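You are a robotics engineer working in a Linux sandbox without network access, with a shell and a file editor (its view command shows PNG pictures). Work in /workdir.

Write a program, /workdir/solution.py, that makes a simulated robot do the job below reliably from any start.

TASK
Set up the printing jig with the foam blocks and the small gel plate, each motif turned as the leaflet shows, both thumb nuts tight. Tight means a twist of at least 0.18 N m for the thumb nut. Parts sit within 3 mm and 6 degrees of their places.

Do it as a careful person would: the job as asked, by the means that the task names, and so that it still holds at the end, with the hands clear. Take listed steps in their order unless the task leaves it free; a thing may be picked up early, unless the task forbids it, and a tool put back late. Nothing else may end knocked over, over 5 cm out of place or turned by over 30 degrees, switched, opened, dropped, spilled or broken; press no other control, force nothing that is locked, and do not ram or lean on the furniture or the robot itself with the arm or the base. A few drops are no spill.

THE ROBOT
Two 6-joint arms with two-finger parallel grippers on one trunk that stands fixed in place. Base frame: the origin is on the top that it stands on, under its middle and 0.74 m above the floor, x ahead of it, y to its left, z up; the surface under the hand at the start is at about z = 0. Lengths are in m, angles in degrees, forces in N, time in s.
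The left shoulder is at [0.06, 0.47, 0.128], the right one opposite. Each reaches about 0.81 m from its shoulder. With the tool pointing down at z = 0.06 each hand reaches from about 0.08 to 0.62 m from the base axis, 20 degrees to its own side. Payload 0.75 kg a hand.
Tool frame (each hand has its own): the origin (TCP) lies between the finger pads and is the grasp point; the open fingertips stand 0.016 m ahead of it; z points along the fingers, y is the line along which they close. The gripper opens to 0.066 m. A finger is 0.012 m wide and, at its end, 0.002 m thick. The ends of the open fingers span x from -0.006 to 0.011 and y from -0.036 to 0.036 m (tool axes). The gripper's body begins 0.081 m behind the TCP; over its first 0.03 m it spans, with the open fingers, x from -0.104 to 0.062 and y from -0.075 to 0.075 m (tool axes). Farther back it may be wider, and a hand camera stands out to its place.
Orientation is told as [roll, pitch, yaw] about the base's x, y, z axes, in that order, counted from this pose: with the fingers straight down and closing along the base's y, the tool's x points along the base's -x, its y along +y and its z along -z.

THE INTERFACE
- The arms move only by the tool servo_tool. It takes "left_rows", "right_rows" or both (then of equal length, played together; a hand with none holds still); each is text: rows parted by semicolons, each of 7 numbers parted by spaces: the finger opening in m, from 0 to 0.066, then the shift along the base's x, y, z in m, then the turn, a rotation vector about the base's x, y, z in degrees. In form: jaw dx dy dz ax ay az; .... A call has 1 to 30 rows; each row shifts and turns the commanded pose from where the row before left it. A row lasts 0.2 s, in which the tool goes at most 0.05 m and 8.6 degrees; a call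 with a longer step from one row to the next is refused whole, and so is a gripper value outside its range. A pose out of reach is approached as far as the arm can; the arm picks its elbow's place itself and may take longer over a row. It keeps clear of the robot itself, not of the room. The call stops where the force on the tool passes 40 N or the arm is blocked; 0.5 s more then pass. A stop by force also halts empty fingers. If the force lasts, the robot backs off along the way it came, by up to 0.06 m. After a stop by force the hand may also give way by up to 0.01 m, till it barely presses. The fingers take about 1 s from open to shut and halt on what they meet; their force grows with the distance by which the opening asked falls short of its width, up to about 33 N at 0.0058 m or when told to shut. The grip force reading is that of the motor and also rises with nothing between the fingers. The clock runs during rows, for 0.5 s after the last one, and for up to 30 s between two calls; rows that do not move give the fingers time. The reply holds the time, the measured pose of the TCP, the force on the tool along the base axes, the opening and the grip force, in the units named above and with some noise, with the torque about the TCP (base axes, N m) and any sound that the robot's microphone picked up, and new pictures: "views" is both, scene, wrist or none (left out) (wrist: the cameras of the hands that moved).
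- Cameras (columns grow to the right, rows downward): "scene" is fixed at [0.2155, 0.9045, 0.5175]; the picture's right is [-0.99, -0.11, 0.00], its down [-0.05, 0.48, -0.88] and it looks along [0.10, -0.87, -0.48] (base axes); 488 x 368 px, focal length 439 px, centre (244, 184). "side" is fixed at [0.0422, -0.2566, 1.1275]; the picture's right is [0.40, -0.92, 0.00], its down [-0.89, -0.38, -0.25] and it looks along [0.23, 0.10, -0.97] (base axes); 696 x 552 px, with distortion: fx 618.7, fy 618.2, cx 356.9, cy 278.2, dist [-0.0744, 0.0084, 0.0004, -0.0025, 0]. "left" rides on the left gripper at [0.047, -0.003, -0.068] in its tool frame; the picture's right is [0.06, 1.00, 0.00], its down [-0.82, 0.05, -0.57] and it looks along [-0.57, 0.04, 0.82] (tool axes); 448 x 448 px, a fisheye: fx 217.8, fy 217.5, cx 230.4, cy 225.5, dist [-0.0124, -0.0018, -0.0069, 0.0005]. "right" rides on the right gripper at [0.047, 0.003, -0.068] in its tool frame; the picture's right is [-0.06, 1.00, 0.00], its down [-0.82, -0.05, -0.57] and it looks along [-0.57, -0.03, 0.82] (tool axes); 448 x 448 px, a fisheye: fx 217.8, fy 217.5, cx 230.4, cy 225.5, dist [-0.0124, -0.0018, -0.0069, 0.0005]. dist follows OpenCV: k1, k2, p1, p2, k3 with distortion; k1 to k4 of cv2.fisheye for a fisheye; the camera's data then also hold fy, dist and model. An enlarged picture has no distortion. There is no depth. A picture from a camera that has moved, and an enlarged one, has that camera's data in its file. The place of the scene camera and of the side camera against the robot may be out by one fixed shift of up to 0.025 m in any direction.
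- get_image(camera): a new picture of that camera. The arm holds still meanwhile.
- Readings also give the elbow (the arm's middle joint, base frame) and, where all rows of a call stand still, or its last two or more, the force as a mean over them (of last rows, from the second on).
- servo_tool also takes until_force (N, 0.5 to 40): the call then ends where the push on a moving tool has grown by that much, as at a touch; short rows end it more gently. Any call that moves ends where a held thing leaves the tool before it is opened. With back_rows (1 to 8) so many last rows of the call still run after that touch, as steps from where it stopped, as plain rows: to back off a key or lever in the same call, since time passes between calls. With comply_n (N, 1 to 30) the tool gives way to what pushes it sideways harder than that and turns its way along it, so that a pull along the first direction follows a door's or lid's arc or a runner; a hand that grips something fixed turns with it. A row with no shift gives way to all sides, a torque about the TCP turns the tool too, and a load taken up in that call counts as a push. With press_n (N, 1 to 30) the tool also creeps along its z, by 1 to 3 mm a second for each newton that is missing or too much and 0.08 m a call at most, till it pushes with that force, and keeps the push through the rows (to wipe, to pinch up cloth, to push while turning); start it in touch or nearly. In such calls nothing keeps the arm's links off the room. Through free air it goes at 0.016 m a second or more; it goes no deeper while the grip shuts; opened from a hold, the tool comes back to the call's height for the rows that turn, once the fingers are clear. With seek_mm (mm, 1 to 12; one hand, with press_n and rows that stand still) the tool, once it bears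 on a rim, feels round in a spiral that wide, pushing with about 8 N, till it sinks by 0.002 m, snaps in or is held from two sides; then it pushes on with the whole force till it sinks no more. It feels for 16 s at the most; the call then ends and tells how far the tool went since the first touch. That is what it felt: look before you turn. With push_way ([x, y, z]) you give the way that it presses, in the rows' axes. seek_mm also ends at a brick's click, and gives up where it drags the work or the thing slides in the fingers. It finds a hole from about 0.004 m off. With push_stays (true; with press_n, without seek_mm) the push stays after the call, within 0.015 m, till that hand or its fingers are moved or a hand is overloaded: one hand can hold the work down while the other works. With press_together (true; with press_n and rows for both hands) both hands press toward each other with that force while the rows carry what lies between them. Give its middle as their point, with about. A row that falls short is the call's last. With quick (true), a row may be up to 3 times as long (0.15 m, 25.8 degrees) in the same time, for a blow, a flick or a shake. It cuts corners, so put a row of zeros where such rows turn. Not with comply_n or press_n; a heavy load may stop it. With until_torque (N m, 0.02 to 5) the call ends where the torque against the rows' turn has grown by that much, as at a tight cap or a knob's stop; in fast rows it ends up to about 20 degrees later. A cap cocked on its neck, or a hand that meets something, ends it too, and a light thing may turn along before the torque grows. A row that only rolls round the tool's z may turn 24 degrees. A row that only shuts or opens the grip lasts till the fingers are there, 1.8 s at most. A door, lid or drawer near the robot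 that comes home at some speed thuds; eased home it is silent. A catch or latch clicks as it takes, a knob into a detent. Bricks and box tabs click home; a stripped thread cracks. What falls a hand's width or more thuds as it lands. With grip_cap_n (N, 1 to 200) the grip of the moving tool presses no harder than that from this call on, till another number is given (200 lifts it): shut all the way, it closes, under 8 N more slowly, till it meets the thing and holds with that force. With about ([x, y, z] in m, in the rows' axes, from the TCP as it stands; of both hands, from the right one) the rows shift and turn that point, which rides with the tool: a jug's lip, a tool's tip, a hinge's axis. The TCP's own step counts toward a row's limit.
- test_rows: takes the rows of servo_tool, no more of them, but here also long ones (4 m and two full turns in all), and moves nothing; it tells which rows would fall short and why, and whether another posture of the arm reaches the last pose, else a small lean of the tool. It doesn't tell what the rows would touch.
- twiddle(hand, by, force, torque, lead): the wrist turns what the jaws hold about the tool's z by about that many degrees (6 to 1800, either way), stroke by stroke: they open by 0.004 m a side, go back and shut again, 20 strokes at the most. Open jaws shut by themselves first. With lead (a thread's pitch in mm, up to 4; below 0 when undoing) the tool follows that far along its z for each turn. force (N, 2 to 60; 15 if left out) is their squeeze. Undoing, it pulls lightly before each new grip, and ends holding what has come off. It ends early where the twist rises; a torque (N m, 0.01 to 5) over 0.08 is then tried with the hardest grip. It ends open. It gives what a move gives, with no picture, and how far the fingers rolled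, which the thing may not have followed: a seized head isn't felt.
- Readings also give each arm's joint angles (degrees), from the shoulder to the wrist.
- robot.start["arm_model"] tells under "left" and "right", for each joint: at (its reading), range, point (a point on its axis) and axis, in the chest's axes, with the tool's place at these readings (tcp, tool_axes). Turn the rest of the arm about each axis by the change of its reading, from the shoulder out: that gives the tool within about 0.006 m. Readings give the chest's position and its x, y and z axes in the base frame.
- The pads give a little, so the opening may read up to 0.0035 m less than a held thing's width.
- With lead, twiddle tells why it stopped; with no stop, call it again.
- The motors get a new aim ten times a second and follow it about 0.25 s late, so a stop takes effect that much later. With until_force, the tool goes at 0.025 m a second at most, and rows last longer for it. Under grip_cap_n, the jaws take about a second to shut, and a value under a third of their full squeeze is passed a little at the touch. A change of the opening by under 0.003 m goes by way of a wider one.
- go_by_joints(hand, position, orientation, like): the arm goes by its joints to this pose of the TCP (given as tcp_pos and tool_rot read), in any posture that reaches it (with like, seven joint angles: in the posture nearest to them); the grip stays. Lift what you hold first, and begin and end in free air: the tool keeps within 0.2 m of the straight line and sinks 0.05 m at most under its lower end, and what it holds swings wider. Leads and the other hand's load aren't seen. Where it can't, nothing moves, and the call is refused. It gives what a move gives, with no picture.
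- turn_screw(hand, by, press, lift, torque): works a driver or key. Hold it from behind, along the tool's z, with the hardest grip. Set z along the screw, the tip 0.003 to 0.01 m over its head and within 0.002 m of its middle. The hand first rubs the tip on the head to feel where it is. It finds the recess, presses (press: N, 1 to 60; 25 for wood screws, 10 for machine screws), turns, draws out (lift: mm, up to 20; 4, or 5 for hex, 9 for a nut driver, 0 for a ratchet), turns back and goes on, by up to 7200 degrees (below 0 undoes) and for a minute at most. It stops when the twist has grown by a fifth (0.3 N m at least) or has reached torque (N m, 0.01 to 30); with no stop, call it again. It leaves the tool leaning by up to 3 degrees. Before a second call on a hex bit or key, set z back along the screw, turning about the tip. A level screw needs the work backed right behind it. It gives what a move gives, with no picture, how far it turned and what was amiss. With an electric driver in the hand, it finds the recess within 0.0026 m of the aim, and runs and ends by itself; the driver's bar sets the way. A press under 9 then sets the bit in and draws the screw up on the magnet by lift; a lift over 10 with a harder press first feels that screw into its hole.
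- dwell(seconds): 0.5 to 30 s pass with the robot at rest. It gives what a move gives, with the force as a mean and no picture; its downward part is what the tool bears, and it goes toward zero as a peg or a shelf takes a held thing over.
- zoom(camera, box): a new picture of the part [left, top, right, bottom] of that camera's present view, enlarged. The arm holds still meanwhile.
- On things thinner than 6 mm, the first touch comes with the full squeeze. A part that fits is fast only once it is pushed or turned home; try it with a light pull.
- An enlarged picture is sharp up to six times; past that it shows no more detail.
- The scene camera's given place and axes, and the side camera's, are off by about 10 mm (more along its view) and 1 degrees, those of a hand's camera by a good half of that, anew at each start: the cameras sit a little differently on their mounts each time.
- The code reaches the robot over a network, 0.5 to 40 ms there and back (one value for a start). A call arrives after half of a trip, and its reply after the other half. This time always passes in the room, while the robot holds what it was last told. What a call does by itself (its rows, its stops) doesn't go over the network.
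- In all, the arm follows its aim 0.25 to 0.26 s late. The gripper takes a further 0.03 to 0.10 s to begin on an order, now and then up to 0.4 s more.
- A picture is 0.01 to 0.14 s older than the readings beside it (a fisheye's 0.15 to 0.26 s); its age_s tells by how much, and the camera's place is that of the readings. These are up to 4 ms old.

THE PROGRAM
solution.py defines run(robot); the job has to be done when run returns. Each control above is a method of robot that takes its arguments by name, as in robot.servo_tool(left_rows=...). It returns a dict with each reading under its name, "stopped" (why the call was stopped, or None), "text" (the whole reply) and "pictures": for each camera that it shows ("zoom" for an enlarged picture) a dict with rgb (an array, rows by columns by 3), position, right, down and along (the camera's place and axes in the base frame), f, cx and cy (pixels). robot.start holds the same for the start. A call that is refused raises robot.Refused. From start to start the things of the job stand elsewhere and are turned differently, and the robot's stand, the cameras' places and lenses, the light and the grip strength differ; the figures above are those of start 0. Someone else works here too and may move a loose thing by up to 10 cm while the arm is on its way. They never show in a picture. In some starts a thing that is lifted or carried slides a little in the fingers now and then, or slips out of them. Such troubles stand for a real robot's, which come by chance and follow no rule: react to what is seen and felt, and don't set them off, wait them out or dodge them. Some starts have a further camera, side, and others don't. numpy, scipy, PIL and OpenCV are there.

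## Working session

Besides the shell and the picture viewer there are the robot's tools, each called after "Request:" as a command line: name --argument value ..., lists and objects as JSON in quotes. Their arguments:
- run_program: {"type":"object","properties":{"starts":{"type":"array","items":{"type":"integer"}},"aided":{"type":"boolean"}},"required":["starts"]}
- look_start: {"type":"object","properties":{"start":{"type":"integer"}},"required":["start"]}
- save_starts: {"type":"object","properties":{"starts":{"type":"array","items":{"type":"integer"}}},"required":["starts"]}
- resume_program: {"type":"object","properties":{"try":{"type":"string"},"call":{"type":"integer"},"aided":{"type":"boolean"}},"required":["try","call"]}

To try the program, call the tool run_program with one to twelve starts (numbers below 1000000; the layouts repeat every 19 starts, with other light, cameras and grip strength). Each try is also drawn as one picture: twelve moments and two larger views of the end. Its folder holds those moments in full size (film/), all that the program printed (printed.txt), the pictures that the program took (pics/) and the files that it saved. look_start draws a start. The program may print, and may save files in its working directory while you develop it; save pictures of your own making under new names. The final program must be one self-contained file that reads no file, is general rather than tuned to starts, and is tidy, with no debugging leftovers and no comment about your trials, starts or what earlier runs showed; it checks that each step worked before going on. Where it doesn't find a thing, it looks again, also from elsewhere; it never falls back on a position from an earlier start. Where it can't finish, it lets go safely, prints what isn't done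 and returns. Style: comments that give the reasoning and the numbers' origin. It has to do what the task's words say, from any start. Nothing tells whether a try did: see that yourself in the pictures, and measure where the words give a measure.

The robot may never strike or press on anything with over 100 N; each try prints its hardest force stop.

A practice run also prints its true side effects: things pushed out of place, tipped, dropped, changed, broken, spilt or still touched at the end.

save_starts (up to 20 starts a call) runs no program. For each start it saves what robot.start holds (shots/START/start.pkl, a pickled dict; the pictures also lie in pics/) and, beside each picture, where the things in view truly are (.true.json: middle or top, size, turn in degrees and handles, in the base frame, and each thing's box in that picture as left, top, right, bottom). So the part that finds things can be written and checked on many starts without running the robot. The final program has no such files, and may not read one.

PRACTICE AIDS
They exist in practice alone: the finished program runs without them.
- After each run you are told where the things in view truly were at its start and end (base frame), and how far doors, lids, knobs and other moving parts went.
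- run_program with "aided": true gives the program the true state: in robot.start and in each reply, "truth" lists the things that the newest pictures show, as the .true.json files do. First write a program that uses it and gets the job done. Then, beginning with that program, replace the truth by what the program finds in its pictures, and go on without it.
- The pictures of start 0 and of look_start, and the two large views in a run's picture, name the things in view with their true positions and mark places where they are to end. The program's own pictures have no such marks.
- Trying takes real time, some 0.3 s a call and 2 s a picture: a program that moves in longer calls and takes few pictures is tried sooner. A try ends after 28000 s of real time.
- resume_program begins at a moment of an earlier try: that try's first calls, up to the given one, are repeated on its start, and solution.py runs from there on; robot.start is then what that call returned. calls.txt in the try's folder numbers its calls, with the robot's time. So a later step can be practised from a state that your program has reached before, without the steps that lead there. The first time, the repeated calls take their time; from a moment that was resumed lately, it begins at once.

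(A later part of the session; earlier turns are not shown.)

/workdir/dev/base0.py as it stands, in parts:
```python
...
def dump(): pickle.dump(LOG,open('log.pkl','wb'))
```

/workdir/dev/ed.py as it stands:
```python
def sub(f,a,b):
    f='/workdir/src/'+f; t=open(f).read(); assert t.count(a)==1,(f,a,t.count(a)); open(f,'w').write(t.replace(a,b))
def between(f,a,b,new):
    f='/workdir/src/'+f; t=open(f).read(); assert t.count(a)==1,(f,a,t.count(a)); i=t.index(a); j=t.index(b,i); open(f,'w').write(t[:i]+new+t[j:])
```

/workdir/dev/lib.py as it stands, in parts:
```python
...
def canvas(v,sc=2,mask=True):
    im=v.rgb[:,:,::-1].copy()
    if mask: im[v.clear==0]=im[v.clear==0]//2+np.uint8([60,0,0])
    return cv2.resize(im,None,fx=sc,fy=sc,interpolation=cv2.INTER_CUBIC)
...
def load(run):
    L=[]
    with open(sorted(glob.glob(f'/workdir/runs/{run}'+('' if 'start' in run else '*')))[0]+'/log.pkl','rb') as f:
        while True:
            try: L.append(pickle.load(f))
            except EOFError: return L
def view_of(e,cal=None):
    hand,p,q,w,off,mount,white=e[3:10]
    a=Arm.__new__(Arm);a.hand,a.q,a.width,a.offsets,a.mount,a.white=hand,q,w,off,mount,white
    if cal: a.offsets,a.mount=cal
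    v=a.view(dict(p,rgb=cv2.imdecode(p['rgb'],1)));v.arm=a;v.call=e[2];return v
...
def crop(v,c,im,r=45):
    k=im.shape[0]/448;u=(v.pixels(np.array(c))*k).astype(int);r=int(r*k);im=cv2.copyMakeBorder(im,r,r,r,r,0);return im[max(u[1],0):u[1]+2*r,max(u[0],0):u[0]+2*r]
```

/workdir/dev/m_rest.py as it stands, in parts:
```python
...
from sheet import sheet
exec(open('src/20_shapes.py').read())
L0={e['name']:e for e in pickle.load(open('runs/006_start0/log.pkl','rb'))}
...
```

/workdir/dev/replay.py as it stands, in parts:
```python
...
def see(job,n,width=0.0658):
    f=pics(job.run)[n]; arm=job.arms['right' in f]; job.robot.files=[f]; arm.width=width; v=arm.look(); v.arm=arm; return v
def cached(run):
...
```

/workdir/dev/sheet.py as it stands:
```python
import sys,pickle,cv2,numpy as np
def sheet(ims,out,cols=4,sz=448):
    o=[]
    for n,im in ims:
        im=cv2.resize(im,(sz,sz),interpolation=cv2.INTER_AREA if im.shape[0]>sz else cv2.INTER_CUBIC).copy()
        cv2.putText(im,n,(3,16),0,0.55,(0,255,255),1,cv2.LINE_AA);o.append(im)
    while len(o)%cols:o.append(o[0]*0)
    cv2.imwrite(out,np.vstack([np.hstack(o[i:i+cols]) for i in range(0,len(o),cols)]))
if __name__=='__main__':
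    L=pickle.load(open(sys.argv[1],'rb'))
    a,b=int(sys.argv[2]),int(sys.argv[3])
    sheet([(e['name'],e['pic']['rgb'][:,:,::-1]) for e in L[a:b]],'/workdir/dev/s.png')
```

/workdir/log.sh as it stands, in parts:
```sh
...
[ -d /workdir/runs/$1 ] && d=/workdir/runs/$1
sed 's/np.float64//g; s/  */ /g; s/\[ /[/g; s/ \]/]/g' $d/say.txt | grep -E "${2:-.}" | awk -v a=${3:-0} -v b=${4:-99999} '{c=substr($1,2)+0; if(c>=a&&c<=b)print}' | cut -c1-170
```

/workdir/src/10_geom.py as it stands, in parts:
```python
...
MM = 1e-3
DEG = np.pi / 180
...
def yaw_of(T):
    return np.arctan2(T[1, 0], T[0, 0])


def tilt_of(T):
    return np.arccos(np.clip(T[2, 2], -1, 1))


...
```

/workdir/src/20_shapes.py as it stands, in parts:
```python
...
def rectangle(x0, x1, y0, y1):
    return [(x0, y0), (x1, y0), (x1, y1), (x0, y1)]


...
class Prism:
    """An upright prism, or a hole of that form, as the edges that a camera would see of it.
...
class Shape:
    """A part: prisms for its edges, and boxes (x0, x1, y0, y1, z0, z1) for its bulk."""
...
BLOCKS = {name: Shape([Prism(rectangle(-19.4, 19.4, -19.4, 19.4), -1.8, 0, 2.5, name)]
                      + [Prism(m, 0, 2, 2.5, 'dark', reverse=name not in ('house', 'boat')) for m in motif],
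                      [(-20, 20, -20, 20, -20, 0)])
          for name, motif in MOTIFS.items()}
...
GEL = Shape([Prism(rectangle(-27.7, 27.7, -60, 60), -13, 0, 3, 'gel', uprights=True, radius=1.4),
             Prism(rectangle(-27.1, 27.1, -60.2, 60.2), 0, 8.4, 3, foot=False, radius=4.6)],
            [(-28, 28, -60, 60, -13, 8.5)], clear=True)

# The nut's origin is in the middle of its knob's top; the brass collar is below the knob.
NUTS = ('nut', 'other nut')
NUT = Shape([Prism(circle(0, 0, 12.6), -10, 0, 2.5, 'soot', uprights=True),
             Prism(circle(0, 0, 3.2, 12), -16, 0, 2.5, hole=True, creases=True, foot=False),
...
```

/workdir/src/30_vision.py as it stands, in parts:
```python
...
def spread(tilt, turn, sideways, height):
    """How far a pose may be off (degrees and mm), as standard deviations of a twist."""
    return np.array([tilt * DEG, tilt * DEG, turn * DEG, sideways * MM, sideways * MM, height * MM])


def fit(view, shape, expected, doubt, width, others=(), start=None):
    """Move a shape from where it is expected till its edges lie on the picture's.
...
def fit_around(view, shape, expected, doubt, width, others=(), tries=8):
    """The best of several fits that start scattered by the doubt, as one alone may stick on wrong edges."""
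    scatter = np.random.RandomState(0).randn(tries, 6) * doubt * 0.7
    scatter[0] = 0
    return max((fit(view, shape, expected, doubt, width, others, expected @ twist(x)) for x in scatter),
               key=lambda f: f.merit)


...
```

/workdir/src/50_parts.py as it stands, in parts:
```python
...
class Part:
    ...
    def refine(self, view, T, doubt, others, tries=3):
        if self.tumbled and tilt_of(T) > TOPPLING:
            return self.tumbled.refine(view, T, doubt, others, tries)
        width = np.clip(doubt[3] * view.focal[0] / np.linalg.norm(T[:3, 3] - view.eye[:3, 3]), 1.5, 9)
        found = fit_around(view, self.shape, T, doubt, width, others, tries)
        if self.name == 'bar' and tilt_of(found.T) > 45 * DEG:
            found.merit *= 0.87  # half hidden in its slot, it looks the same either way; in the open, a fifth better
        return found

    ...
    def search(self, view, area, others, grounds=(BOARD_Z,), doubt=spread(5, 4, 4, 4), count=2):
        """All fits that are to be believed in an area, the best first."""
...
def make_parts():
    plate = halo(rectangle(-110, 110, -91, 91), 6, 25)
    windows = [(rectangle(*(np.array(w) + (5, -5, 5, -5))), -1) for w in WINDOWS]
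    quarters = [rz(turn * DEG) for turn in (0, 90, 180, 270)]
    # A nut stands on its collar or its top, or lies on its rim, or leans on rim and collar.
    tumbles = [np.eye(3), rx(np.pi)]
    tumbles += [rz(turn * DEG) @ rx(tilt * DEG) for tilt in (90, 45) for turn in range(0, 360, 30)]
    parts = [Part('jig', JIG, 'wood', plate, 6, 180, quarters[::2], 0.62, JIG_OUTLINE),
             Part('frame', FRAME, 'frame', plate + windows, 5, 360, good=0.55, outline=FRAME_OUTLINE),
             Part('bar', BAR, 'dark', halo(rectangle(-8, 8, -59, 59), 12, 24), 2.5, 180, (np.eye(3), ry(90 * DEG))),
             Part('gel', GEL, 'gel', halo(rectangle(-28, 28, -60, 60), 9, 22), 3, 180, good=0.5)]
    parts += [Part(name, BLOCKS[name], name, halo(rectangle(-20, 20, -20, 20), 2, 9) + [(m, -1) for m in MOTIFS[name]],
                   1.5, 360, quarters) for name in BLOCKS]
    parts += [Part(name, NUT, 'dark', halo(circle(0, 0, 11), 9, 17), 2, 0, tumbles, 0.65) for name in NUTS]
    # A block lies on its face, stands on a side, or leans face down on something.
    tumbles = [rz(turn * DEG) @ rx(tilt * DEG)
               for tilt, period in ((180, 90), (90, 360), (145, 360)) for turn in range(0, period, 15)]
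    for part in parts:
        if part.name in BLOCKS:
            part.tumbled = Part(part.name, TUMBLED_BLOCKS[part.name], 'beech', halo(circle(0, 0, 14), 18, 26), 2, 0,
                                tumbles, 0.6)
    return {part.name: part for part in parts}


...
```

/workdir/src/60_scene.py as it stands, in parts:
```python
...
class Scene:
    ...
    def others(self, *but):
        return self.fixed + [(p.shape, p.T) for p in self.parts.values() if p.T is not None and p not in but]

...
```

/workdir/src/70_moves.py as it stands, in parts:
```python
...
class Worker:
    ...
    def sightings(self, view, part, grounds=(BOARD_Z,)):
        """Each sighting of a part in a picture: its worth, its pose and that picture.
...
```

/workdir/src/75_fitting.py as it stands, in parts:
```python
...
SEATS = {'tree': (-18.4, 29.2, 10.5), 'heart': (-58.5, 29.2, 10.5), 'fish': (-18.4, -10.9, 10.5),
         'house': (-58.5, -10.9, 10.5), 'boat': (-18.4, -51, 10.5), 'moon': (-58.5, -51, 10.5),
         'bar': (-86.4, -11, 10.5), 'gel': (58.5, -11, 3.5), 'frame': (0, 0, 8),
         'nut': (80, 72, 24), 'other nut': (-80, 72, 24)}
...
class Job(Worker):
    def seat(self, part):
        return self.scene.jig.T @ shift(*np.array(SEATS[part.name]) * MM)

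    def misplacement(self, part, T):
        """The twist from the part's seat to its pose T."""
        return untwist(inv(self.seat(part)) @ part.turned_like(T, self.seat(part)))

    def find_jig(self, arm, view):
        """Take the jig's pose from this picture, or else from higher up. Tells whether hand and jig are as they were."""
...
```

View /workdir/dev/s.png

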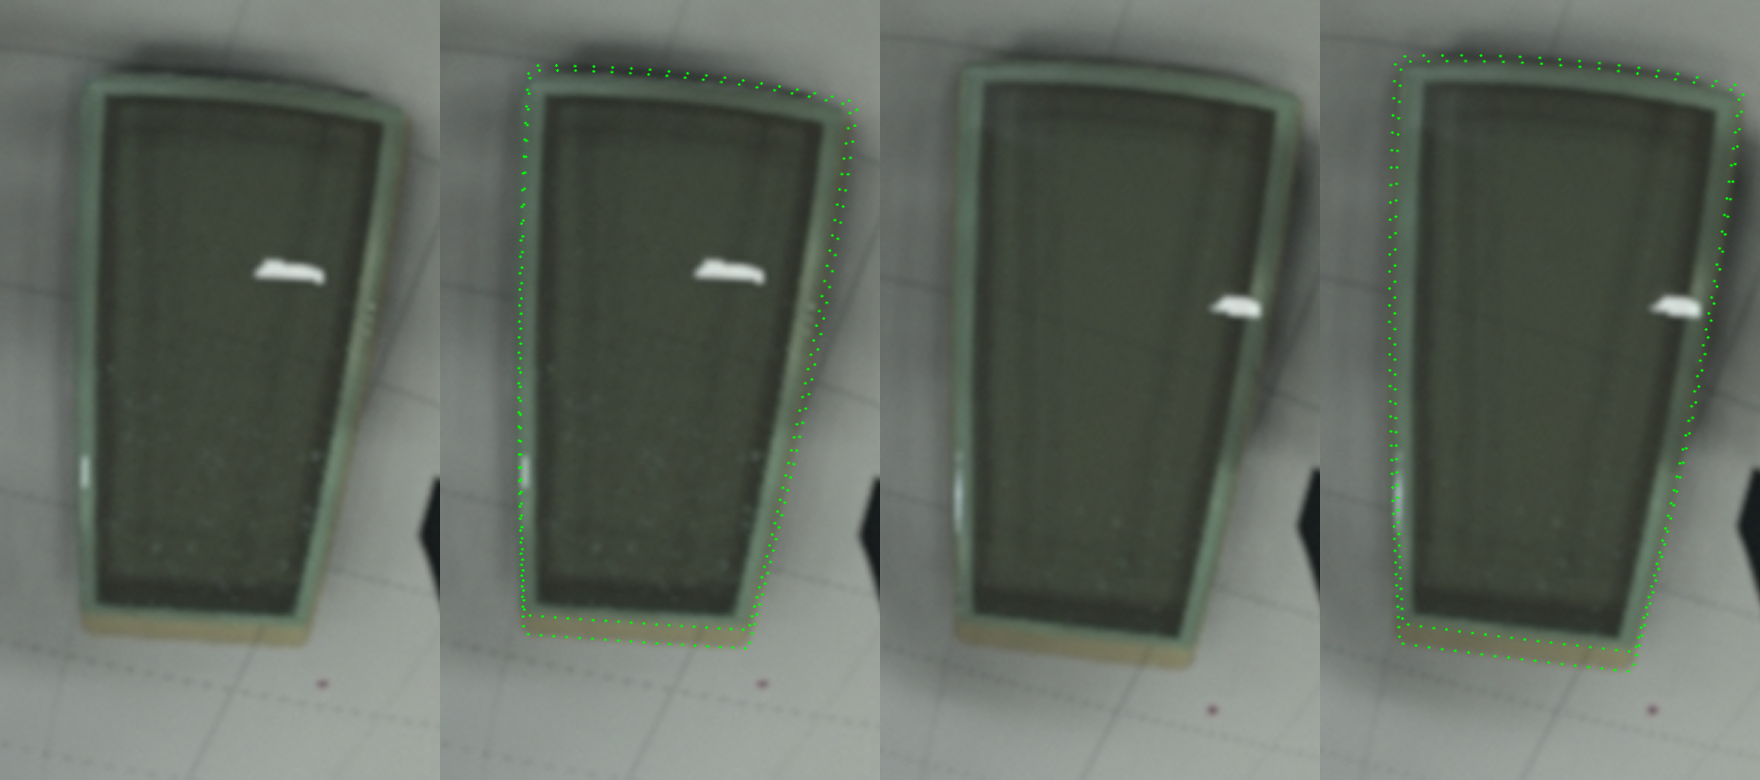

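```bash
cd /workdir && cat > dev/r4.py <<'E'
exec(open('/workdir/dev/lib.py').read())
out=[]
for d in sorted(glob.glob('runs/04[1-3]_start*')):
    run=os.path.basename(d)
    try: L=load(run)
    except Exception as e: print(run,e); continue
    last=None
    for e in L:
        if e[0]=='picture': last=e
        if e[0] in('locate','hold') and e[3]=='gel': out.append((run,e[0],last,e[4],e[5]))
pickle.dump(out,open('dev/gels.pkl','wb'))
print(len(out))
for o in out: print(o[0][4:],o[1],o[2][2],o[4] and (o[4][1],round(o[4][2],2),round(o[4][0][2,3]/MM,1),round(tilt_of(o[4][0])/DEG,1)),end=' | ')
E
python3 dev/r4.py | sed 's/np.float64//g;s/start//g;s/[()]//g' | cut -c1-5000
```

```text
042_94 [Errno 2] No such file or directory: '/workdir/runs/042_94/log.pkl'
043_110 [Errno 2] No such file or directory: '/workdir/runs/043_110/log.pkl'
143
81 locate 195 232, 0.52, 18.8, 1.5 | 81 hold 200 204, 0.63, 33.1, 2.4 | 81 locate 206 232, 0.71, 12.8, 0.5 | 81 hold 211 210, 0.7, 52.0, 5.5 | 81 locate 221 167, 0.8, 28.2, 3.7 | 82 locate 161 None | 82 locate 165 None | 82 locate 169 232, 0.55, 20.7, 1.3 | 82 hold 174 204, 0.58, 33.5, 0.9 | 82 locate 180 232, 0.7, 14.1, 0.6 | 82 hold 185 208, 0.57, 54.8, 7.2 | 82 locate 195 200, 0.74, 31.4, 2.1 | 83 locate 161 232, 0.68, 18.7, 2.1 | 83 hold 168 205, 0.64, 33.4, 1.3 | 83 locate 174 232, 0.62, 14.2, 0.6 | 83 hold 179 207, 0.58, 53.5, 6.3 | 83 locate 189 232, 0.71, 32.6, 1.3 | 84 locate 183 232, 0.62, 21.6, 1.9 | 84 hold 189 208, 0.7, 55.2, 6.7 | 84 locate 199 232, 0.77, 32.0, 1.6 | 85 locate 172 232, 0.57, 20.5, 3.1 | 85 hold 179 210, 0.69, 48.5, 5.1 | 85 hold 181 210, 0.68, 50.5, 6.7 | 85 locate 191 145, 0.76, 27.9, 1.1 | 86 locate 159 232, 0.65, 19.6, 1.5 | 86 hold 165 204, 0.6, 30.8, 1.4 | 86 locate 171 232, 0.66, 12.3, 0.7 | 86 hold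 178 210, 0.6, 54.0, 5.5 | 86 locate 188 160, 0.75, 30.3, 1.7 | 87 locate 176 232, 0.69, 19.3, 1.4 | 87 hold 183 209, 0.66, 50.3, 8.4 | 87 hold 185 208, 0.68, 57.0, 6.5 | 87 locate 196 231, 0.77, 32.6, 2.3 | 88 locate 162 232, 0.65, 18.1, 0.3 | 88 hold 167 208, 0.73, 50.8, 6.0 | 88 locate 177 219, 0.74, 30.7, 1.5 | 89 locate 161 232, 0.74, 20.6, 5.3 | 89 hold 167 206, 0.74, 46.6, 7.6 | 89 locate 177 232, 0.74, 31.6, 3.9 | 90 locate 168 232, 0.66, 18.3, 3.3 | 90 hold 174 207, 0.56, 30.0, 1.0 | 90 locate 181 232, 0.68, 14.4, 0.7 | 90 hold 186 208, 0.64, 53.0, 6.1 | 90 locate 196 232, 0.81, 31.5, 1.9 | 91 locate 166 232, 0.67, 21.0, 2.2 | 91 hold 172 211, 0.69, 50.2, 6.4 | 91 locate 182 173, 0.7, 28.2, 1.0 | 92 locate 158 232, 0.55, 19.7, 0.8 | 92 hold 163 207, 0.57, 29.6, 0.2 | 92 locate 169 232, 0.68, 14.2, 1.7 | 92 hold 174 210, 0.66, 53.2, 6.9 | 92 locate 184 213, 0.72, 30.3, 1.1 | 100 locate 173 232, 0.56, 19.6, 1.7 | 100 hold 179 208, 0.64, 33.7, 2.2 | 100 locate 185 222, 0.78, 12.9, 1.0 | 100 locate 187 232, 0.68, 13.5, 1.0 | 100 hold 192 211, 0.7, 54.3, 7.2 | 100 locate 202 232, 0.81, 31.0, 1.8 | 101 locate 163 232, 0.5, 22.8, 1.9 | 101 hold 168 206, 0.55, 29.6, 1.5 | 101 locate 174 232, 0.62, 14.5, 0.7 | 101 hold 180 212, 0.61, 54.4, 7.1 | 101 locate 190 232, 0.78, 31.1, 0.9 | 102 locate 166 232, 0.69, 19.1, 1.4 | 102 hold 172 205, 0.66, 32.8, 0.2 | 102 locate 178 232, 0.7, 14.0, 0.5 | 102 hold 183 208, 0.64, 52.8, 6.3 | 102 locate 193 209, 0.8, 31.0, 1.9 | 103 locate 187 232, 0.63, 19.1, 2.5 | 103 hold 193 209, 0.68, 52.8, 4.3 | 103 locate 203 232, 0.72, 31.4, 0.7 | 104 locate 161 232, 0.62, 17.4, 1.8 | 104 hold 166 209, 0.63, 50.8, 7.9 | 104 hold 168 210, 0.64, 47.3, 6.2 | 104 locate 178 230, 0.75, 30.5, 0.8 | 93 locate 158 232, 0.72, 16.9, 3.2 | 93 hold 164 210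, 0.62, 51.5, 6.4 | 93 locate 174 211, 0.75, 32.4, 2.8 | 95 locate 184 222, 0.77, 16.9, 7.7 | 95 hold 189 198, 0.65, 48.6, 6.4 | 95 locate 199 198, 0.68, 32.7, 1.6 | 96 locate 167 232, 0.66, 17.9, 2.1 | 96 hold 175 211, 0.67, 49.8, 9.0 | 96 hold 177 211, 0.66, 49.0, 6.9 | 96 locate 187 173, 0.74, 28.6, 1.2 | 97 locate 193 232, 0.62, 17.8, 6.6 | 97 hold 199 208, 0.59, 50.1, 5.6 | 97 locate 209 195, 0.69, 31.7, 3.7 | 98 locate 175 232, 0.7, 18.2, 2.4 | 98 hold 181 210, 0.61, 25.9, 2.3 | 98 locate 187 232, 0.69, 12.2, 0.3 | 98 hold 193 209, 0.66, 51.5, 7.1 | 98 locate 203 232, 0.76, 32.1, 2.5 | 99 locate 205 232, 0.58, 21.5, 1.1 | 99 hold 211 208, 0.63, 52.0, 7.6 | 99 locate 221 232, 0.74, 32.6, 2.1 | 105 locate 160 232, 0.51, 20.3, 2.5 | 105 locate 170 232, 0.58, 20.8, 4.2 | 105 hold 175 206, 0.58, 30.3, 2.9 | 105 locate 181 232, 0.67, 12.9, 1.6 | 105 hold 187 212, 0.64, 54.7, 6.0 | 105 locate 197 232, 0.7, 30.8, 2.0 | 106 locate 162 232, 0.62, 21.0, 2.6 | 106 hold 169 207, 0.68, 49.1, 6.1 | 106 hold 171 207, 0.66, 51.1, 6.4 | 106 locate 181 222, 0.72, 31.8, 2.7 | 107 locate 174 232, 0.58, 18.1, 0.7 | 107 hold 180 214, 0.65, 46.3, 7.2 | 107 hold 182 215, 0.67, 49.8, 5.7 | 107 locate 192 199, 0.77, 29.6, 2.5 | 108 locate 184 232, 0.68, 20.2, 2.6 | 109 locate 160 232, 0.65, 17.1, 3.6 | 109 hold 167 203, 0.5, 32.5, 1.2 | 109 locate 174 232, 0.72, 14.4, 0.9 | 109 hold 179 209, 0.64, 51.9, 5.7 | 109 locate 189 232, 0.79, 31.3, 0.7 | 111 locate 164 232, 0.51, 19.7, 0.9 | 111 hold 169 201, 0.52, 31.3, 1.4 | 111 locate 175 232, 0.64, 14.0, 0.9 | 111 hold 180 210, 0.62, 56.0, 7.1 | 111 locate 190 186, 0.75, 30.0, 1.8 | 112 locate 165 232, 0.75, 17.1, 3.4 | 112 locate 167 232, 0.73, 16.6, 3.4 | 112 hold 173 209, 0.67, 51.5, 6.8 | 112 locate 183 216, 0.76, 31.6, 1.8 | 113 locate 170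 232, 0.59, 20.7, 0.9 | 113 hold 176 211, 0.66, 31.7, 1.5 | 113 locate 182 232, 0.75, 12.7, 0.7 | 113 hold 188 207, 0.68, 54.4, 5.9 | 113 locate 198 186, 0.78, 30.2, 2.0 | 114 locate 189 222, 0.63, 17.0, 6.2 | 114 hold 194 198, 0.64, 45.5, 6.6 | 114 hold 196 199, 0.66, 51.7, 7.0 | 114 locate 206 178, 0.63, 31.9, 3.5 | 115 locate 164 232, 0.74, 17.9, 1.3 | 115 hold 170 214, 0.72, 46.2, 6.4 | 115 hold 172 213, 0.73, 52.0, 6.4 | 115 locate 182 232, 0
```

```bash
cd /workdir && cat > dev/r5.py <<'E'
exec(open('/workdir/dev/lib.py').read())
G=pickle.load(open('dev/gels.pkl','rb'))
ims=[]
for o in G[::6]:
    v=view_of(o[2]); T=o[4][0] if o[4] else o[3]
    im=cv2.resize(crop(v,T[:3,3],canvas(v,1,False),125),(250,250)); cv2.putText(im,o[0][9:]+o[1],(2,12),0,.45,(0,255,255)); ims.append(im)
cv2.imwrite('dev/s.png',np.vstack([np.hstack(ims[i:i+6]) for i in range(0,24,6)]))
E
python3 dev/r5.py
```

```text
(no output)
```

View /workdir/dev/s.png

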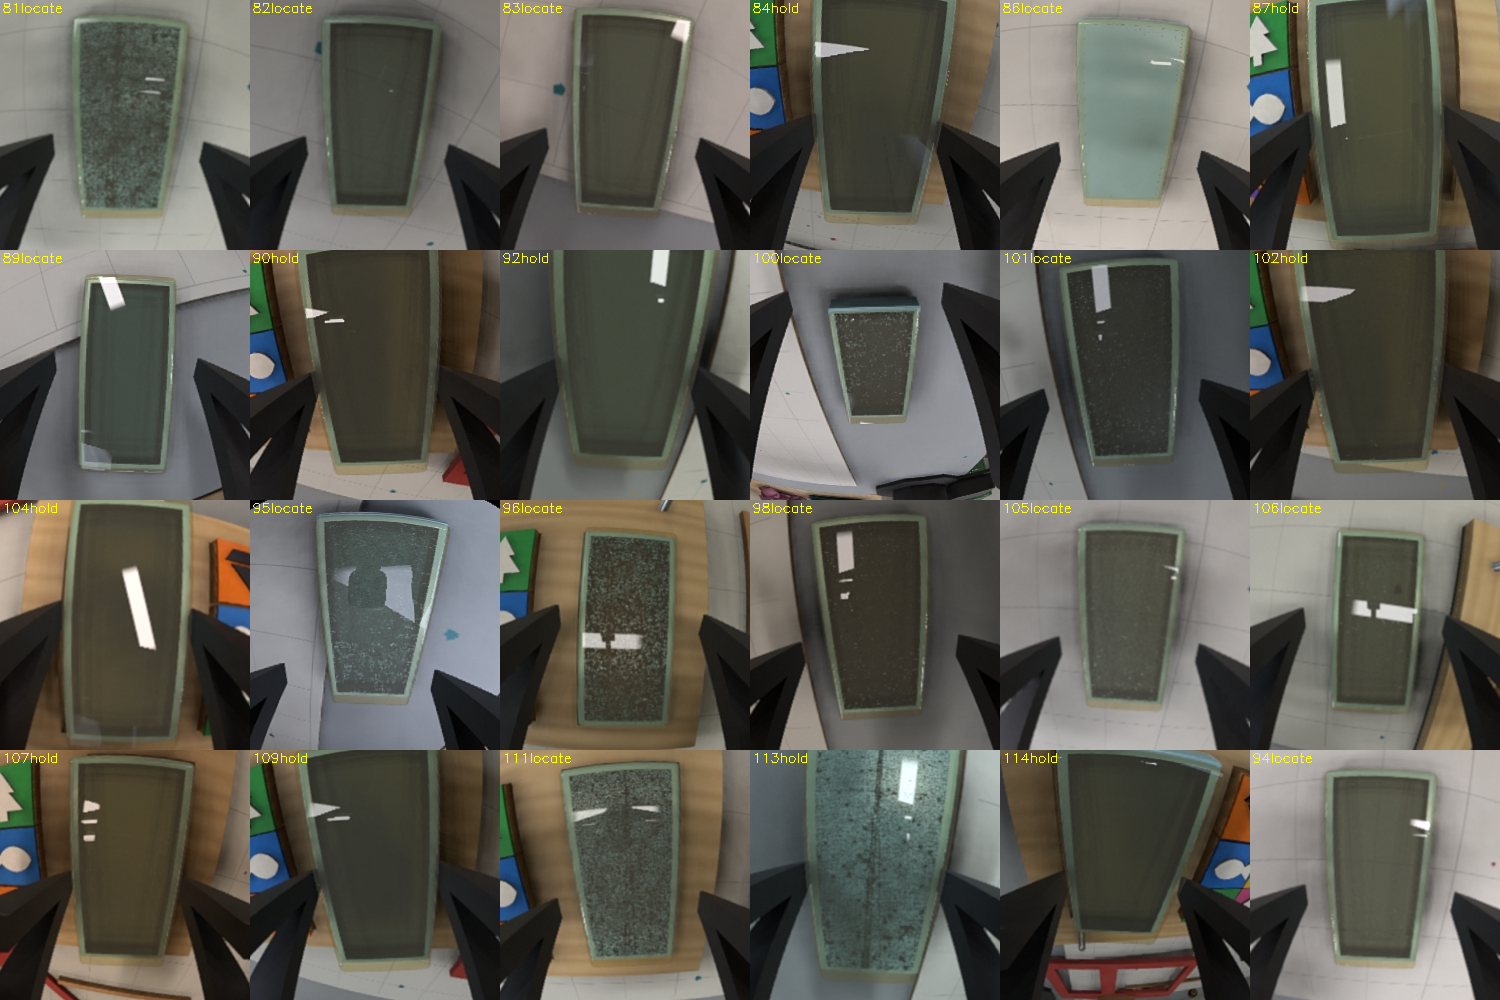

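```bash
cd /workdir && cat > dev/r6.py <<'E'
exec(open('/workdir/dev/lib.py').read())
G=[o for o in pickle.load(open('dev/gels.pkl','rb')) if o[4]][::3]
V=[(view_of(o[2]),o[4][0]) for o in G]
def shape(hx,hy,z): return Shape(GEL.prisms+[Prism(rectangle(-hx,hx,-hy,hy),z-0.01,z,3,'dark')],GEL.boxes/MM,clear=True)
def score(p):
    S=shape(*p); return np.mean([fit(v,S,T,spread(2,1,1.5,1.5),1.5).share for v,T in V])
p=[24.3,56.5,0.]; best=score(p); print(p,best)
for step in (0.8,0.4,0.2):
    for _ in range(2):
        for k in range(3):
            for s in (1,-1):
                q=list(p);q[k]+=s*step*(2 if k==2 else 1);sc=score(q)
                if sc>best: p,best=q,sc; print(np.array(p),best); break
E
time python3 dev/r6.py
```

```text
[24.3, 56.5, 0.0] 0.6683073848483027
[24.3 56.5 -1.6] 0.6975487454090206
[24.3 56.9 -1.6] 0.6979429796181943
[24.3 56.7 -1.6] 0.6986727229211311
real	0m16.264s
user	0m16.259s
sys	0m0.137s
```

```bash
cd /workdir && cat > dev/r6.py <<'E'
exec(open('/workdir/dev/lib.py').read())
G=[o for o in pickle.load(open('dev/gels.pkl','rb')) if o[1]=='locate']
V=[(view_of(o[2]),o[3],o[0]) for o in G]
def shape(hx,hy,z): return Shape(GEL.prisms+[Prism(rectangle(-hx,hx,-hy,hy),z-0.01,z,3,'dark')],GEL.boxes/MM,clear=True)
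P=make_parts()['gel']
def run(S):
    P.shape=S; return [P.refine(v,T,spread(4,3,3,3),[]) for v,T,_ in V]
def rep(name,F):
    z=np.array([f.T[2,3]/MM for f in F]); e=z[:,None]-np.array([13,19,31.5]); e=e[np.arange(len(e)),np.abs(e).argmin(1)]
    t=np.array([tilt_of(f.T)/DEG for f in F]); s=np.array([f.share for f in F])
    print(name,'z err mean %.2f sd %.2f max %.1f'%(e.mean(),e.std(),np.abs(e).max()),'tilt mean %.2f max %.1f'%(t.mean(),t.max()),'share',np.percentile(s,[0,5,25,50,100]))
F0=run(GEL);rep('old',F0)
for p in ((24.3,56.7,-1.6),(24.3,56.7,-0.8),(24.5,56.7,-2.4),(24.5,57,-1.6),(24.5,57,-3.2)):
    F=run(shape(*p)); rep(p,F); rep('  best merit',[max(a,b,key=lambda f:f.merit) for a,b in zip(F,F0)])
E
time python3 dev/r6.py
```

```text
old z err mean 0.20 sd 1.27 max 3.8 tilt mean 2.08 max 12.0 share [0.2  0.51 0.62 0.69 0.82]
(24.3, 56.7, -1.6) z err mean 0.23 sd 1.23 max 3.4 tilt mean 1.41 max 6.9 share [0.19 0.58 0.68 0.73 0.82]
  best merit z err mean 0.19 sd 1.19 max 2.6 tilt mean 1.39 max 6.9 share [0.2  0.59 0.68 0.73 0.82]
(24.3, 56.7, -0.8) z err mean -0.23 sd 1.23 max 3.4 tilt mean 1.30 max 7.2 share [0.19 0.57 0.67 0.73 0.82]
  best merit z err mean -0.27 sd 1.17 max 3.0 tilt mean 1.27 max 7.2 share [0.2  0.58 0.67 0.73 0.82]
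(24.5, 56.7, -2.4) z err mean 0.31 sd 1.21 max 3.4 tilt mean 1.84 max 8.1 share [0.18 0.57 0.67 0.72 0.81]
  best merit z err mean 0.27 sd 1.17 max 2.6 tilt mean 1.81 max 8.1 share [0.2  0.58 0.67 0.72 0.81]
(24.5, 57, -1.6) z err mean -0.25 sd 1.23 max 3.5 tilt mean 1.42 max 7.6 share [0.19 0.56 0.67 0.73 0.82]
  best merit z err mean -0.29 sd 1.16 max 2.8 tilt mean 1.39 max 7.6 share [0.2  0.58 0.67 0.73 0.82]
(24.5, 57, -3.2) z err mean 0.57 sd 1.24 max 3.4 tilt mean 2.18 max 8.1 share [0.18 0.56 0.66 0.71 0.8 ]
  best merit z err mean 0.53 sd 1.21 max 2.9 tilt mean 2.16 max 8.1 share [0.2  0.58 0.66 0.71 0.8 ]
real	0m27.982s
user	0m27.699s
sys	0m0.452s
```

```bash
cd /workdir && cp -r src src_old_047 && cat > dev/e1.py <<'E'
exec(open('/workdir/dev/ed.py').read())
sub('20_shapes.py',"""            [(-28, 28, -60, 60, -13, 8.5)], clear=True)
""","""            [(-28, 28, -60, 60, -13, 8.5)], clear=True)
# In most lights only a rim of the carrier looks green, and the field within it dark.
RIMMED_GEL = Shape(GEL.prisms + [Prism(rectangle(-24.3, 24.3, -56.7, 56.7), -1.2, -1.1, 3, 'dark')], GEL.boxes / MM,
                   clear=True)
""")
sub('50_parts.py',"""        if self.name == 'bar' and tilt_of(found.T) > 45 * DEG:
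""","""        if self.name == 'gel':
            found = max(found, fit_around(view, RIMMED_GEL, T, doubt, width, others, tries), key=lambda f: f.merit)
        if self.name == 'bar' and tilt_of(found.T) > 45 * DEG:
""")
E
python3 dev/e1.py; cat > dev/r7.py <<'E'
exec(open('/workdir/dev/replay.py').read())
job=cached('047_start126'); sc=job.scene; gel=sc.parts['gel']; T0=gel.T
for n in (*BLOCKS,'bar'): sc.parts[n].T=None
for n in (196,199,201,204,208,210,212,216,218,220,277,279,281,345):
    v=see(job,n); gel.T=T0
    f=gel.refine(v,gel.T,spread(4,3,3,3),sc.others(gel))
    s=job.sightings(v,gel)
    print(n,f.seen,round(f.share,2),f.T[:3,3]/MM,round(yaw_of(f.T)/DEG),round(tilt_of(f.T)/DEG),[(round(float(w),2),T[:3,3]/MM) for w,T,_ in s])
E
python3 dev/r7.py
```

```text
196 340 0.53 [379.13 335.04  18.02] 101 2 [(0.35, array([379.14, 335.07,  17.76]))]
199 340 0.6 [378.48 335.36  15.29] 101 3 [(0.2, array([379.89, 335.65,  13.28]))]
201 308 0.68 [378.02 335.21  16.13] 101 2 [(0.31, array([378.06, 335.18,  15.53]))]
204 232 0.66 [377.83 336.08  21.13] 101 4 [(0.45, array([377.75, 336.09,  20.62]))]
208 340 0.54 [379.18 335.05  17.78] 101 1 [(0.37, array([379.13, 335.01,  17.66]))]
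210 340 0.62 [379.01 335.42  15.12] 101 2 [(0.25, array([379.85, 335.57,  13.79]))]
212 308 0.64 [377.95 335.51  16.61] 101 3 [(0.21, array([377.73, 335.93,  16.13]))]
216 308 0.65 [379.73 336.54  17.65] 101 3 [(0.33, array([379.02, 336.54,  16.42]))]
218 340 0.72 [377.99 335.53  13.94] 101 1 [(0.29, array([378.04, 335.54,  13.32]))]
220 283 0.48 [379.9  335.73  19.97] 102 2 []
277 340 0.58 [379.07 335.03  17.68] 101 1 [(0.4, array([379.06, 335.02,  17.56]))]
279 340 0.59 [379.4  335.66  14.94] 101 1 [(0.2, array([380.01, 335.76,  13.74]))]
281 232 0.53 [379.94 337.71  22.86] 99 4 [(0.14, array([376.73, 335.49,  18.16]))]
345 340 0.56 [378.64 334.9   17.94] 101 0 [(0.41, array([378.61, 334.85,  17.74]))]
```

```bash
cd /workdir && sed -i "s/9, 22), 3, 180, good=0.5)/9, 22), 3, 180, good=0.45)/" src/50_parts.py && cat > dev/r8.py <<'E'
exec(open('/workdir/dev/replay.py').read())
job=cached('047_start126'); sc=job.scene
order=list(SEATS)[:6]
for n,k in ((81,1),(97,2),(113,3),(123,3),(134,4),(146,4),(154,5),(162,5),(170,6),(179,6),(185,6),(188,6),(228,6)):
    v=see(job,n,{123:.04,146:.04,162:.04,179:.016,188:.0658,228:.0658,185:.02}.get(n,.044))
    for b in order: sc.parts[b].T=None
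    for b in order[:k]: sc.parts[b].T=job.seat(sc.parts[b])
    sc.fitted=[sc.parts[b] for b in order[:k]]
    try: ok=job.find_jig(v.arm,v)
    except Exception as e: print('jig?',e)
    print(n,ok,sc.jig.T[:3,3]/MM)
    for b in order[:k]:
        p=sc.parts[b]; f=p.refine(v,job.seat(p),spread(4,3,3,3),sc.others(p)); o=job.misplacement(p,f.T)
        if b in('heart','house','moon') or np.abs(o[3:]).max()>2*MM: print('    ',b,f.seen,p.whole,round(f.share,2),o[3:]/MM,o[:3]/DEG)
E
python3 dev/r8.py; sed -n 108,140p runs/047_start126/calls.txt | cut -c1-60 | tr '\n' '|'
```

```text
81 True [243.34  11.74  28.36]
97 True [243.61  11.19  28.43]
     heart 86 102 0.78 [ 0.43 -0.27  0.18] [-3.28 -0.37 -0.14]
113 True [243.5   11.46  28.28]
     heart 86 102 0.84 [ 0.35  0.21 -0.25] [-0.88 -0.38  0.87]
123 True [243.19  11.68  26.17]
     heart 68 102 0.57 [ 0.55  0.86 -0.11] [-4.66 -0.73  0.1 ]
134 True [243.64  11.51  28.72]
     heart 78 102 0.77 [-0.54  5.39  7.21] [11.95 -0.15 -1.03]
     house 80 112 0.72 [ 0.68 -0.05 -1.87] [-0.45  1.01  0.27]
146 True [243.29  12.1   27.69]
     heart 23 102 0.81 [-0.01  6.95  0.32] [ 0.77 -1.97 -0.83]
     house 96 112 0.68 [ 0.09 -0.3  -1.65] [ 0.45  1.11 -0.2 ]
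154 True [243.32  11.94  28.92]
     heart 38 102 0.79 [-0.08  6.75  1.33] [ 2.19 -1.83  0.03]
     house 80 112 0.71 [-0.43  0.4  -2.62] [-0.95  2.12  0.99]
162 True [243.58  11.65  27.93]
     heart 78 102 0.81 [-0.73  4.29  7.93] [14.92 -0.72 -0.69]
     house 60 112 0.55 [ 0.37  0.76 -0.11] [-4.94  0.02  0.86]
170 True [243.53  12.01  29.01]
     heart 87 102 0.79 [-1.01  4.33  8.41] [14.1   0.15  0.08]
     house 83 112 0.64 [-0.46  6.15  2.15] [-0.19  2.58  0.78]
     boat 102 118 0.72 [ 1.75 -0.77 -2.26] [-0.14  0.56  0.17]
     moon 104 106 0.83 [0.03 1.66 1.34] [-0.58 -0.63  0.34]
jig? pop from empty list
179 True [243.53  12.01  28.  ]
     heart 101 102 0.66 [0.87 6.21 3.66] [13.16 -3.31 -1.84]
     house 58 112 0.69 [ 1.31  6.32 -3.71] [0.91 0.33 0.81]
     moon 14 106 0.84 [ 0.74  0.96 -0.85] [ 0.42 -0.41  0.36]
185 True [243.45  11.77  28.7 ]
     heart 102 102 0.69 [1.24 5.82 4.19] [10.39 -3.98 -2.12]
     house 73 112 0.67 [ 1.36  5.77 -2.88] [-0.51  1.78  0.02]
     moon 25 106 0.81 [ 1.06  0.88 -1.01] [ 1.16 -0.4  -0.55]
188 True [243.38  12.12  28.09]
     heart 102 102 0.79 [1.07 5.58 5.55] [ 5.14 -1.68 -1.6 ]
     house 74 112 0.69 [ 0.86  6.03 -2.36] [0.31 0.69 0.06]
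     moon 83 106 0.85 [0.55 2.05 1.85] [ 2.69 -1.07 -0.04]
228 True [243.76  11.59  28.19]
     heart 89 102 0.69 [ 0.41  2.5  -2.04] [12.74  0.45 -0.72]
     house 73 112 0.69 [ 0.24  4.95 -3.05] [-0.07  1.08 -0.11]
     moon 73 106 0.84 [0.59 1.62 0.19] [ 1.44  0.23 -1.09]
108 248.5 s servo_tool|109 250.1 s servo_tool|110 250.1 s get_image|111 253.7 s servo_tool|112 256.2 s servo_tool|113 257.6 s servo_tool|114 262.9 s servo_tool|115 262.9 s get_image|116 265.1 s servo_tool|117 266.6 s servo_tool|118 268.4 s servo_tool|119 274.7 s servo_tool|120 274.7 s get_image|121 276.4 s servo_tool|122 277.5 s servo_tool|123 278.9 s servo_tool|124 280.2 s servo_tool|125 281.3 s servo_tool|126 282.6 s servo_tool|127 284.2 s servo_tool|128 284.2 s get_image|129 290.6 s servo_tool|130 290.6 s get_image|131 292.8 s servo_tool|132 294.3 s servo_tool|133 296.0 s servo_tool|134 302.5 s servo_tool|135 302.5 s get_image|136 304.2 s servo_tool|137 305.3 s servo_tool|138 306.4 s servo_tool|139 308.1 s servo_tool|140 309.5 s servo_tool|
```

```bash
cd /workdir && cat > dev/r9.py <<'E'
import glob,re,numpy as np
for f in sorted(glob.glob('runs/0[2-4]*_start*/say.txt')):
    L=open(f).read().splitlines()
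    for i,l in enumerate(L):
        m=re.search(r'PLACED (tree|heart|fish|house|boat|moon) \[(.*?)\] \[(.*?)\]',l)
        if m:
            p=np.array(m[2].split(),float);r=np.array(m[3].split(),float)
            if np.hypot(*r[:2])>7 and np.abs(p).max()<17:
                print(f[5:-8],l.strip()[:90])
                for k in L[i+1:i+12]:
                    if re.search('poke|PLACED|SETBACK|plan',k): print('        ',k.strip()[:110])
E
python3 dev/r9.py | cut -c1-130 | head -70; cat src/65_plan.py | sed -n 1,135p
```

```text
029_start28 [109 247s p34] PLACED house [-0.52 -0.14 -0.  ] [ 8.05  0.22 -0.19]
         [111 252s p34]   poke [-58.5 -10.9   6.5] -> [-57.39 -11.7   10.97]
         [112 254s p34] plan boat ('left', 90, 20, 8.5) 4.65 True
033_start60 [150 337s p41] PLACED moon [-0.49  0.64  6.55] [-14.62  -1.71  -0.53]
         [152 341s p41]   poke [-58.5 -51.    6.5] -> [-55.17 -53.19  15.83]
         [156 347s p41]   poke [-58.5  -71.    17.25] -> [-58.46 -74.5   20.49]
         [159 350s p42] PLACED moon [-0.91  1.91  5.06] [-17.51  -1.25   0.79]
         [161 354s p42]   poke [-58.5 -51.    6.5] -> [-55.32 -52.29  14.96]
         [162 355s p42] plan bar ('left', 90, 10, 5.5) 11.89 True
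033_start60 [159 350s p42] PLACED moon [-0.91  1.91  5.06] [-17.51  -1.25   0.79]
         [161 354s p42]   poke [-58.5 -51.    6.5] -> [-55.32 -52.29  14.96]
         [162 355s p42] plan bar ('left', 90, 10, 5.5) 11.89 True
034_start79 [163 364s p45] PLACED moon [-0.92  2.    5.59] [-9.16 -0.71  0.41]
         [165 368s p45]   poke [-58.5 -51.    6.5] -> [-57.93 -54.98  17.15]
         [169 374s p45]   poke [-58.5  -71.    14.33] -> [-56.06 -70.98  14.07]
         [172 377s p46] PLACED moon [-0.29  1.01  2.57] [-7.29 -2.7   0.39]
         [174 380s p46]   poke [-58.5 -51.    6.5] -> [-57.85 -52.98  12.97]
         [175 382s p46] plan bar ('left', 90, 10, 5.5) 11.82 True
034_start79 [172 377s p46] PLACED moon [-0.29  1.01  2.57] [-7.29 -2.7   0.39]
         [174 380s p46]   poke [-58.5 -51.    6.5] -> [-57.85 -52.98  12.97]
         [175 382s p46] plan bar ('left', 90, 10, 5.5) 11.82 True
044_start20 [134 281s p41] PLACED moon [-15.19  -4.36  13.91] [ 45.2   -5.8  -14.16]
         [134 281s p41] plan moon ('left', 90, 0, 5) 14.25 True
         [149 309s p44] PLACED moon [-0.76 -0.03  3.2 ] [-0.85 -1.28  0.02]
         [151 313s p44]   poke [-58.5 -51.    6.5] -> [-57.36 -50.54  12.47]
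045_start23 [65 174s p26] PLACED tree [-1.62  0.1   4.13] [ -0.46 -11.55   0.62]
         [65 174s p26] plan tree ('right', 0, 0, 8.5) 2.25 True
         [80 199s p29] PLACED tree [ 0.4   0.05 -0.  ] [ 0.35  1.81 -0.13]
         [80 199s p29] plan heart ('left', 180, 10, 13) 29.21 [380. -20.  26.]
046_start28 [163 365s p44] PLACED house [ 0.53 -0.68  0.86] [8.71 3.95 1.33]
         [165 370s p44]   poke [-58.5 -10.9   6.5] -> [-59.72 -12.92  10.43]
         [168 375s p45] plan righting ('left', 270, 135, -4) 178.36 -90 [310. 240.  26.]
         [178 396s p45] plan righting ('left', 270, 45, 2) 90.00 -5 [300.87 240.    27.67]


# ---------------------------------------------------------------- choosing grasps

class Handling:
    """How a part is gripped: across its width at a point of its top (mm), with the fingers' ends one of depths below
    it, the hand turned by one of turns (at 0 the fingers close along the part's y) and pitched by one of pitches.
    With roll, the top is the face that a turn by so many degrees about the part's y leads to."""

    def __init__(self, width, depths, turns, point=(0, 0, 0), force=18, pitches=range(-30, 31, 10), pitch_cost=0.12,
                 roll=0, cost=0):
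        self.width, self.depths, self.turns, self.point = width * MM, depths, turns, np.array(point) * MM
        self.force, self.pitches, self.pitch_cost, self.roll, self.cost = force, pitches, pitch_cost, roll, cost


# A seated block stands 10 mm out of its pocket. Beside a neighbour it is held by its top 5 mm and let drop that far.
HANDLING = {name: [Handling(40, (13, 8.5, 5), (0, 90, 180, 270))] for name in BLOCKS}
# Bar and gel plate are held off their middle, where they may droop, only if something lies too close beside them.
HANDLING['bar'] = [Handling(16, (13, 5.5), (90, 270), (0, y, 0), cost=abs(y) / 2) for y in (0, -40, 40)]
HANDLING['gel'] = [Handling(56, (16, 10.5), (90, 270), (0, y, 8.5), 18 + abs(y) / 2, cost=1.5 * abs(y))
                   for y in (0, -30, 30)]
# The frame is held by its handle; where that is out of reach, it is fetched by the strip between its windows.
HANDLING['frame'] = [Handling(14, (14,), (0, 180), (0, 70, 18), 33, range(-40, 41, 5)),
                     Handling(24.4, (5.5,), (90, 270), (15.8, 17, 0), 33, range(-20, 21, 10), cost=40)]
# A pitched hand swings the wrist round as it turns a nut, and so allows only short strokes.
HANDLING['nut'] = HANDLING['other nut'] = [Handling(25, (8,), range(0, 360, 30), (0, 0, 0), 33, range(-40, 41, 5), 3)]
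# Tumbled parts are held by their middle; for a nut, that of its knob.
TUMBLED_NUT, TUMBLED_BLOCK = Handling(25, (4,), (), (0, 0, -5)), Handling(40, (2, -4), (), (0, 0, -10))
TUMBLED_BAR = [Handling(20, (4.5,), (90, 270), (8 * side, y, -10), roll=90 * side, cost=abs(y) / 2)
               for side in (-1, 1) for y in (0, -40, 40)]

HOVER = 32 * MM  # how far over a grasp the hand stops to look
# How far a part is raked out of a corner, and how far under its top the fingers aim; on it, that presses with 3 N.
RAKE_LENGTH, RAKE_DEPTH = 50 * MM, 9 * MM
REGRIP = 25  # the cost of putting a part down on the way; one unit is about a millimetre of lost room


class Grasp:
    """The tool's pose G in a part's frame. The hand may pitch about the line along which the fingers close."""

    def __init__(self, scene, arm, part, handling, turn, pitch, depth):
        self.scene, self.arm, self.part, self.turn, self.pitch = scene, arm, part, turn, pitch
        self.width, self.force = handling.width, handling.force
        R = ry(handling.roll * DEG) @ rz(turn * DEG) @ DOWN @ ry(pitch * DEG)
        self.G = pose(R, handling.point - R @ (TIP - depth * MM * UP))
        self.cost = handling.cost + handling.pitch_cost * abs(pitch) + 0.5 * (handling.depths[0] - depth)
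        self.label = (arm.hand, turn, pitch, depth)  #DBG

    def carried(self):
        """The part's pose while it is held."""
        return self.arm.tool @ inv(self.G)

    def room(self, T, opening):
        return self.scene.arm_room(self.arm, T @ self.G, opening, self.part)

    def strain(self, T):
        """The cost of working at this pose of the part, which grows near the joints' limits; inf if out of reach."""
        tool = T @ self.G
        if not (self.arm.reaches(tool) and self.arm.reaches(raised(tool, HOVER + 5 * MM))):
            return np.inf
        _, _, elbow, _, wrist, roll = joints_at(self.arm.hand, raised(tool, HOVER)) / DEG
        folded = 1.5 * max(0, elbow - 144)  # at about 153 degrees the arm would meet itself
        return 0.012 * max(0, 58 - elbow) ** 2 + folded + 0.3 * max(0, abs(roll) - 155) + 0.3 * max(0, wrist - 116)

    def blame(self):
        """The cost of being like grasps that have failed on this part."""
        return sum(5 * (1 + (self.turn == failed.turn) * (1 + 2 * (self.pitch == failed.pitch)))
                   for failed in self.part.failed if failed.arm is self.arm)

    def taking(self, T):
        """The cost of gripping the part at T, and the opening to come with."""
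        cost = self.cost + self.strain(T) + self.blame()
        for gap in (7, 4.5, 2.5) if cost < np.inf else ():
            opening = min(self.width + 2 * gap * MM, OPEN)
            rooms = [self.room(raised(T, h), opening) / MM for h in (0, 10 * MM, HOVER)]
            if min(rooms) > 1.5:  # what is still close while the hand hovers is tall, and hard to get round
                return cost + (7 - gap) + max(0, 4 - min(rooms)) + 2 * max(0, 12 - rooms[-1]), opening
        return np.inf, None

    def drop(self, T, most=7.5 * MM):
        """How far over T the part must be let go for the hand to have room; inf if that is more than most."""
        return next((h for h in np.arange(0, most + 1e-6, 0.75 * MM)
                     if self.room(raised(T, h), self.width + 4 * MM) > 0.2 * MM), np.inf)

    def leaving(self, T, way=()):
        """The cost of leaving the part at T, to which it comes by these poses."""
        cost = max(self.strain(step) for step in (T, *way))
        return cost + self.drop(T) / MM if cost < np.inf else cost

    def stroke(self, T):
        """The turns, 4 degrees apart, of the longest clockwise stroke that this grasp allows on a nut at T."""
        if abs(self.pitch) > 25:
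            return []
        turns = np.arange(0, -720, -6)
        poses = [T @ pose(rz(a * DEG)) for a in turns[:60]]
        joints = np.array([joints_at(self.arm.hand, P @ self.G) for P in poses])
        free = [jump < 20 * DEG and self.arm.reaches(raised(P @ self.G, 20 * MM))
                and self.room(P, self.width + 12 * MM) > 2 * MM
                and self.room(raised(P, HOVER), OPEN) > 8 * MM  # up there the hand turns back
                for P, jump in zip(poses, np.abs(joints - np.roll(joints, 1, 0)).max(1))]
        best = run = []
        for turn, ok in zip(turns, free * 2):  # the wrist's stops always leave a gap
            run = run + [turn] if ok else []
            best = max(best, run, key=len)
        return [pose(rz(a * DEG)) for a in range(best[0], best[-1] - 1, -4)] if best else []


def all_grasps(scene, arms, part, handlings=None, turns=None):
    return [Grasp(scene, arm, part, handling, turn, pitch, depth) for handling in handlings or HANDLING[part.name]
            for arm, turn, pitch, depth in product(arms, turns or handling.turns, handling.pitches, handling.depths)]


def free_spots(scene, part, near):
    """Level poses with room all round, where both arms reach; those closest to near come first."""
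    points = part.shape.points()
    if part.name == 'frame':  # it seldom has room beside the jig, but lies well across the studs and blocks
        for turn in (90, 270, 180, 135, 225, 45, 315):
            T = scene.jig.T @ flat(0, 0, STUD_TOP + PLATE, turn * DEG)
            if scene.room_beside(apply(T, points), part, scene.jig) > 12 * MM:
                yield T
    lowest = points[points[:, 2] < part.shape.low[2] + MM]
    places = ground_grid((0.14, 0.5, -0.3, 0.3), 0, 0.02)[..., :2].reshape(-1, 2)
    for x, y in sorted(places, key=lambda xy: np.linalg.norm(xy - near)):
        for yaw in np.arange(0, part.period or 1, 45 * DEG):
            ground = scene.ground(apply(flat(x, y, 0, yaw), lowest * 1.2 + np.sign(lowest) * 8 * MM))
            T = flat(x, y, ground[0] - part.shape.low[2], yaw)
            level = ground.min() == ground.max()  # not across the board's edge
            if level and scene.room_beside(apply(T, lowest), part) > (24 if part.name in NUTS else 18) * MM:  # nuts roll
                yield T


def spins(part, T):
    """The poses in which the part looks as it does at T."""
    return [T @ pose(rz(turn)) for turn in np.arange(0, 2 * np.pi - 0.01, part.period or 30 * DEG)]
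```

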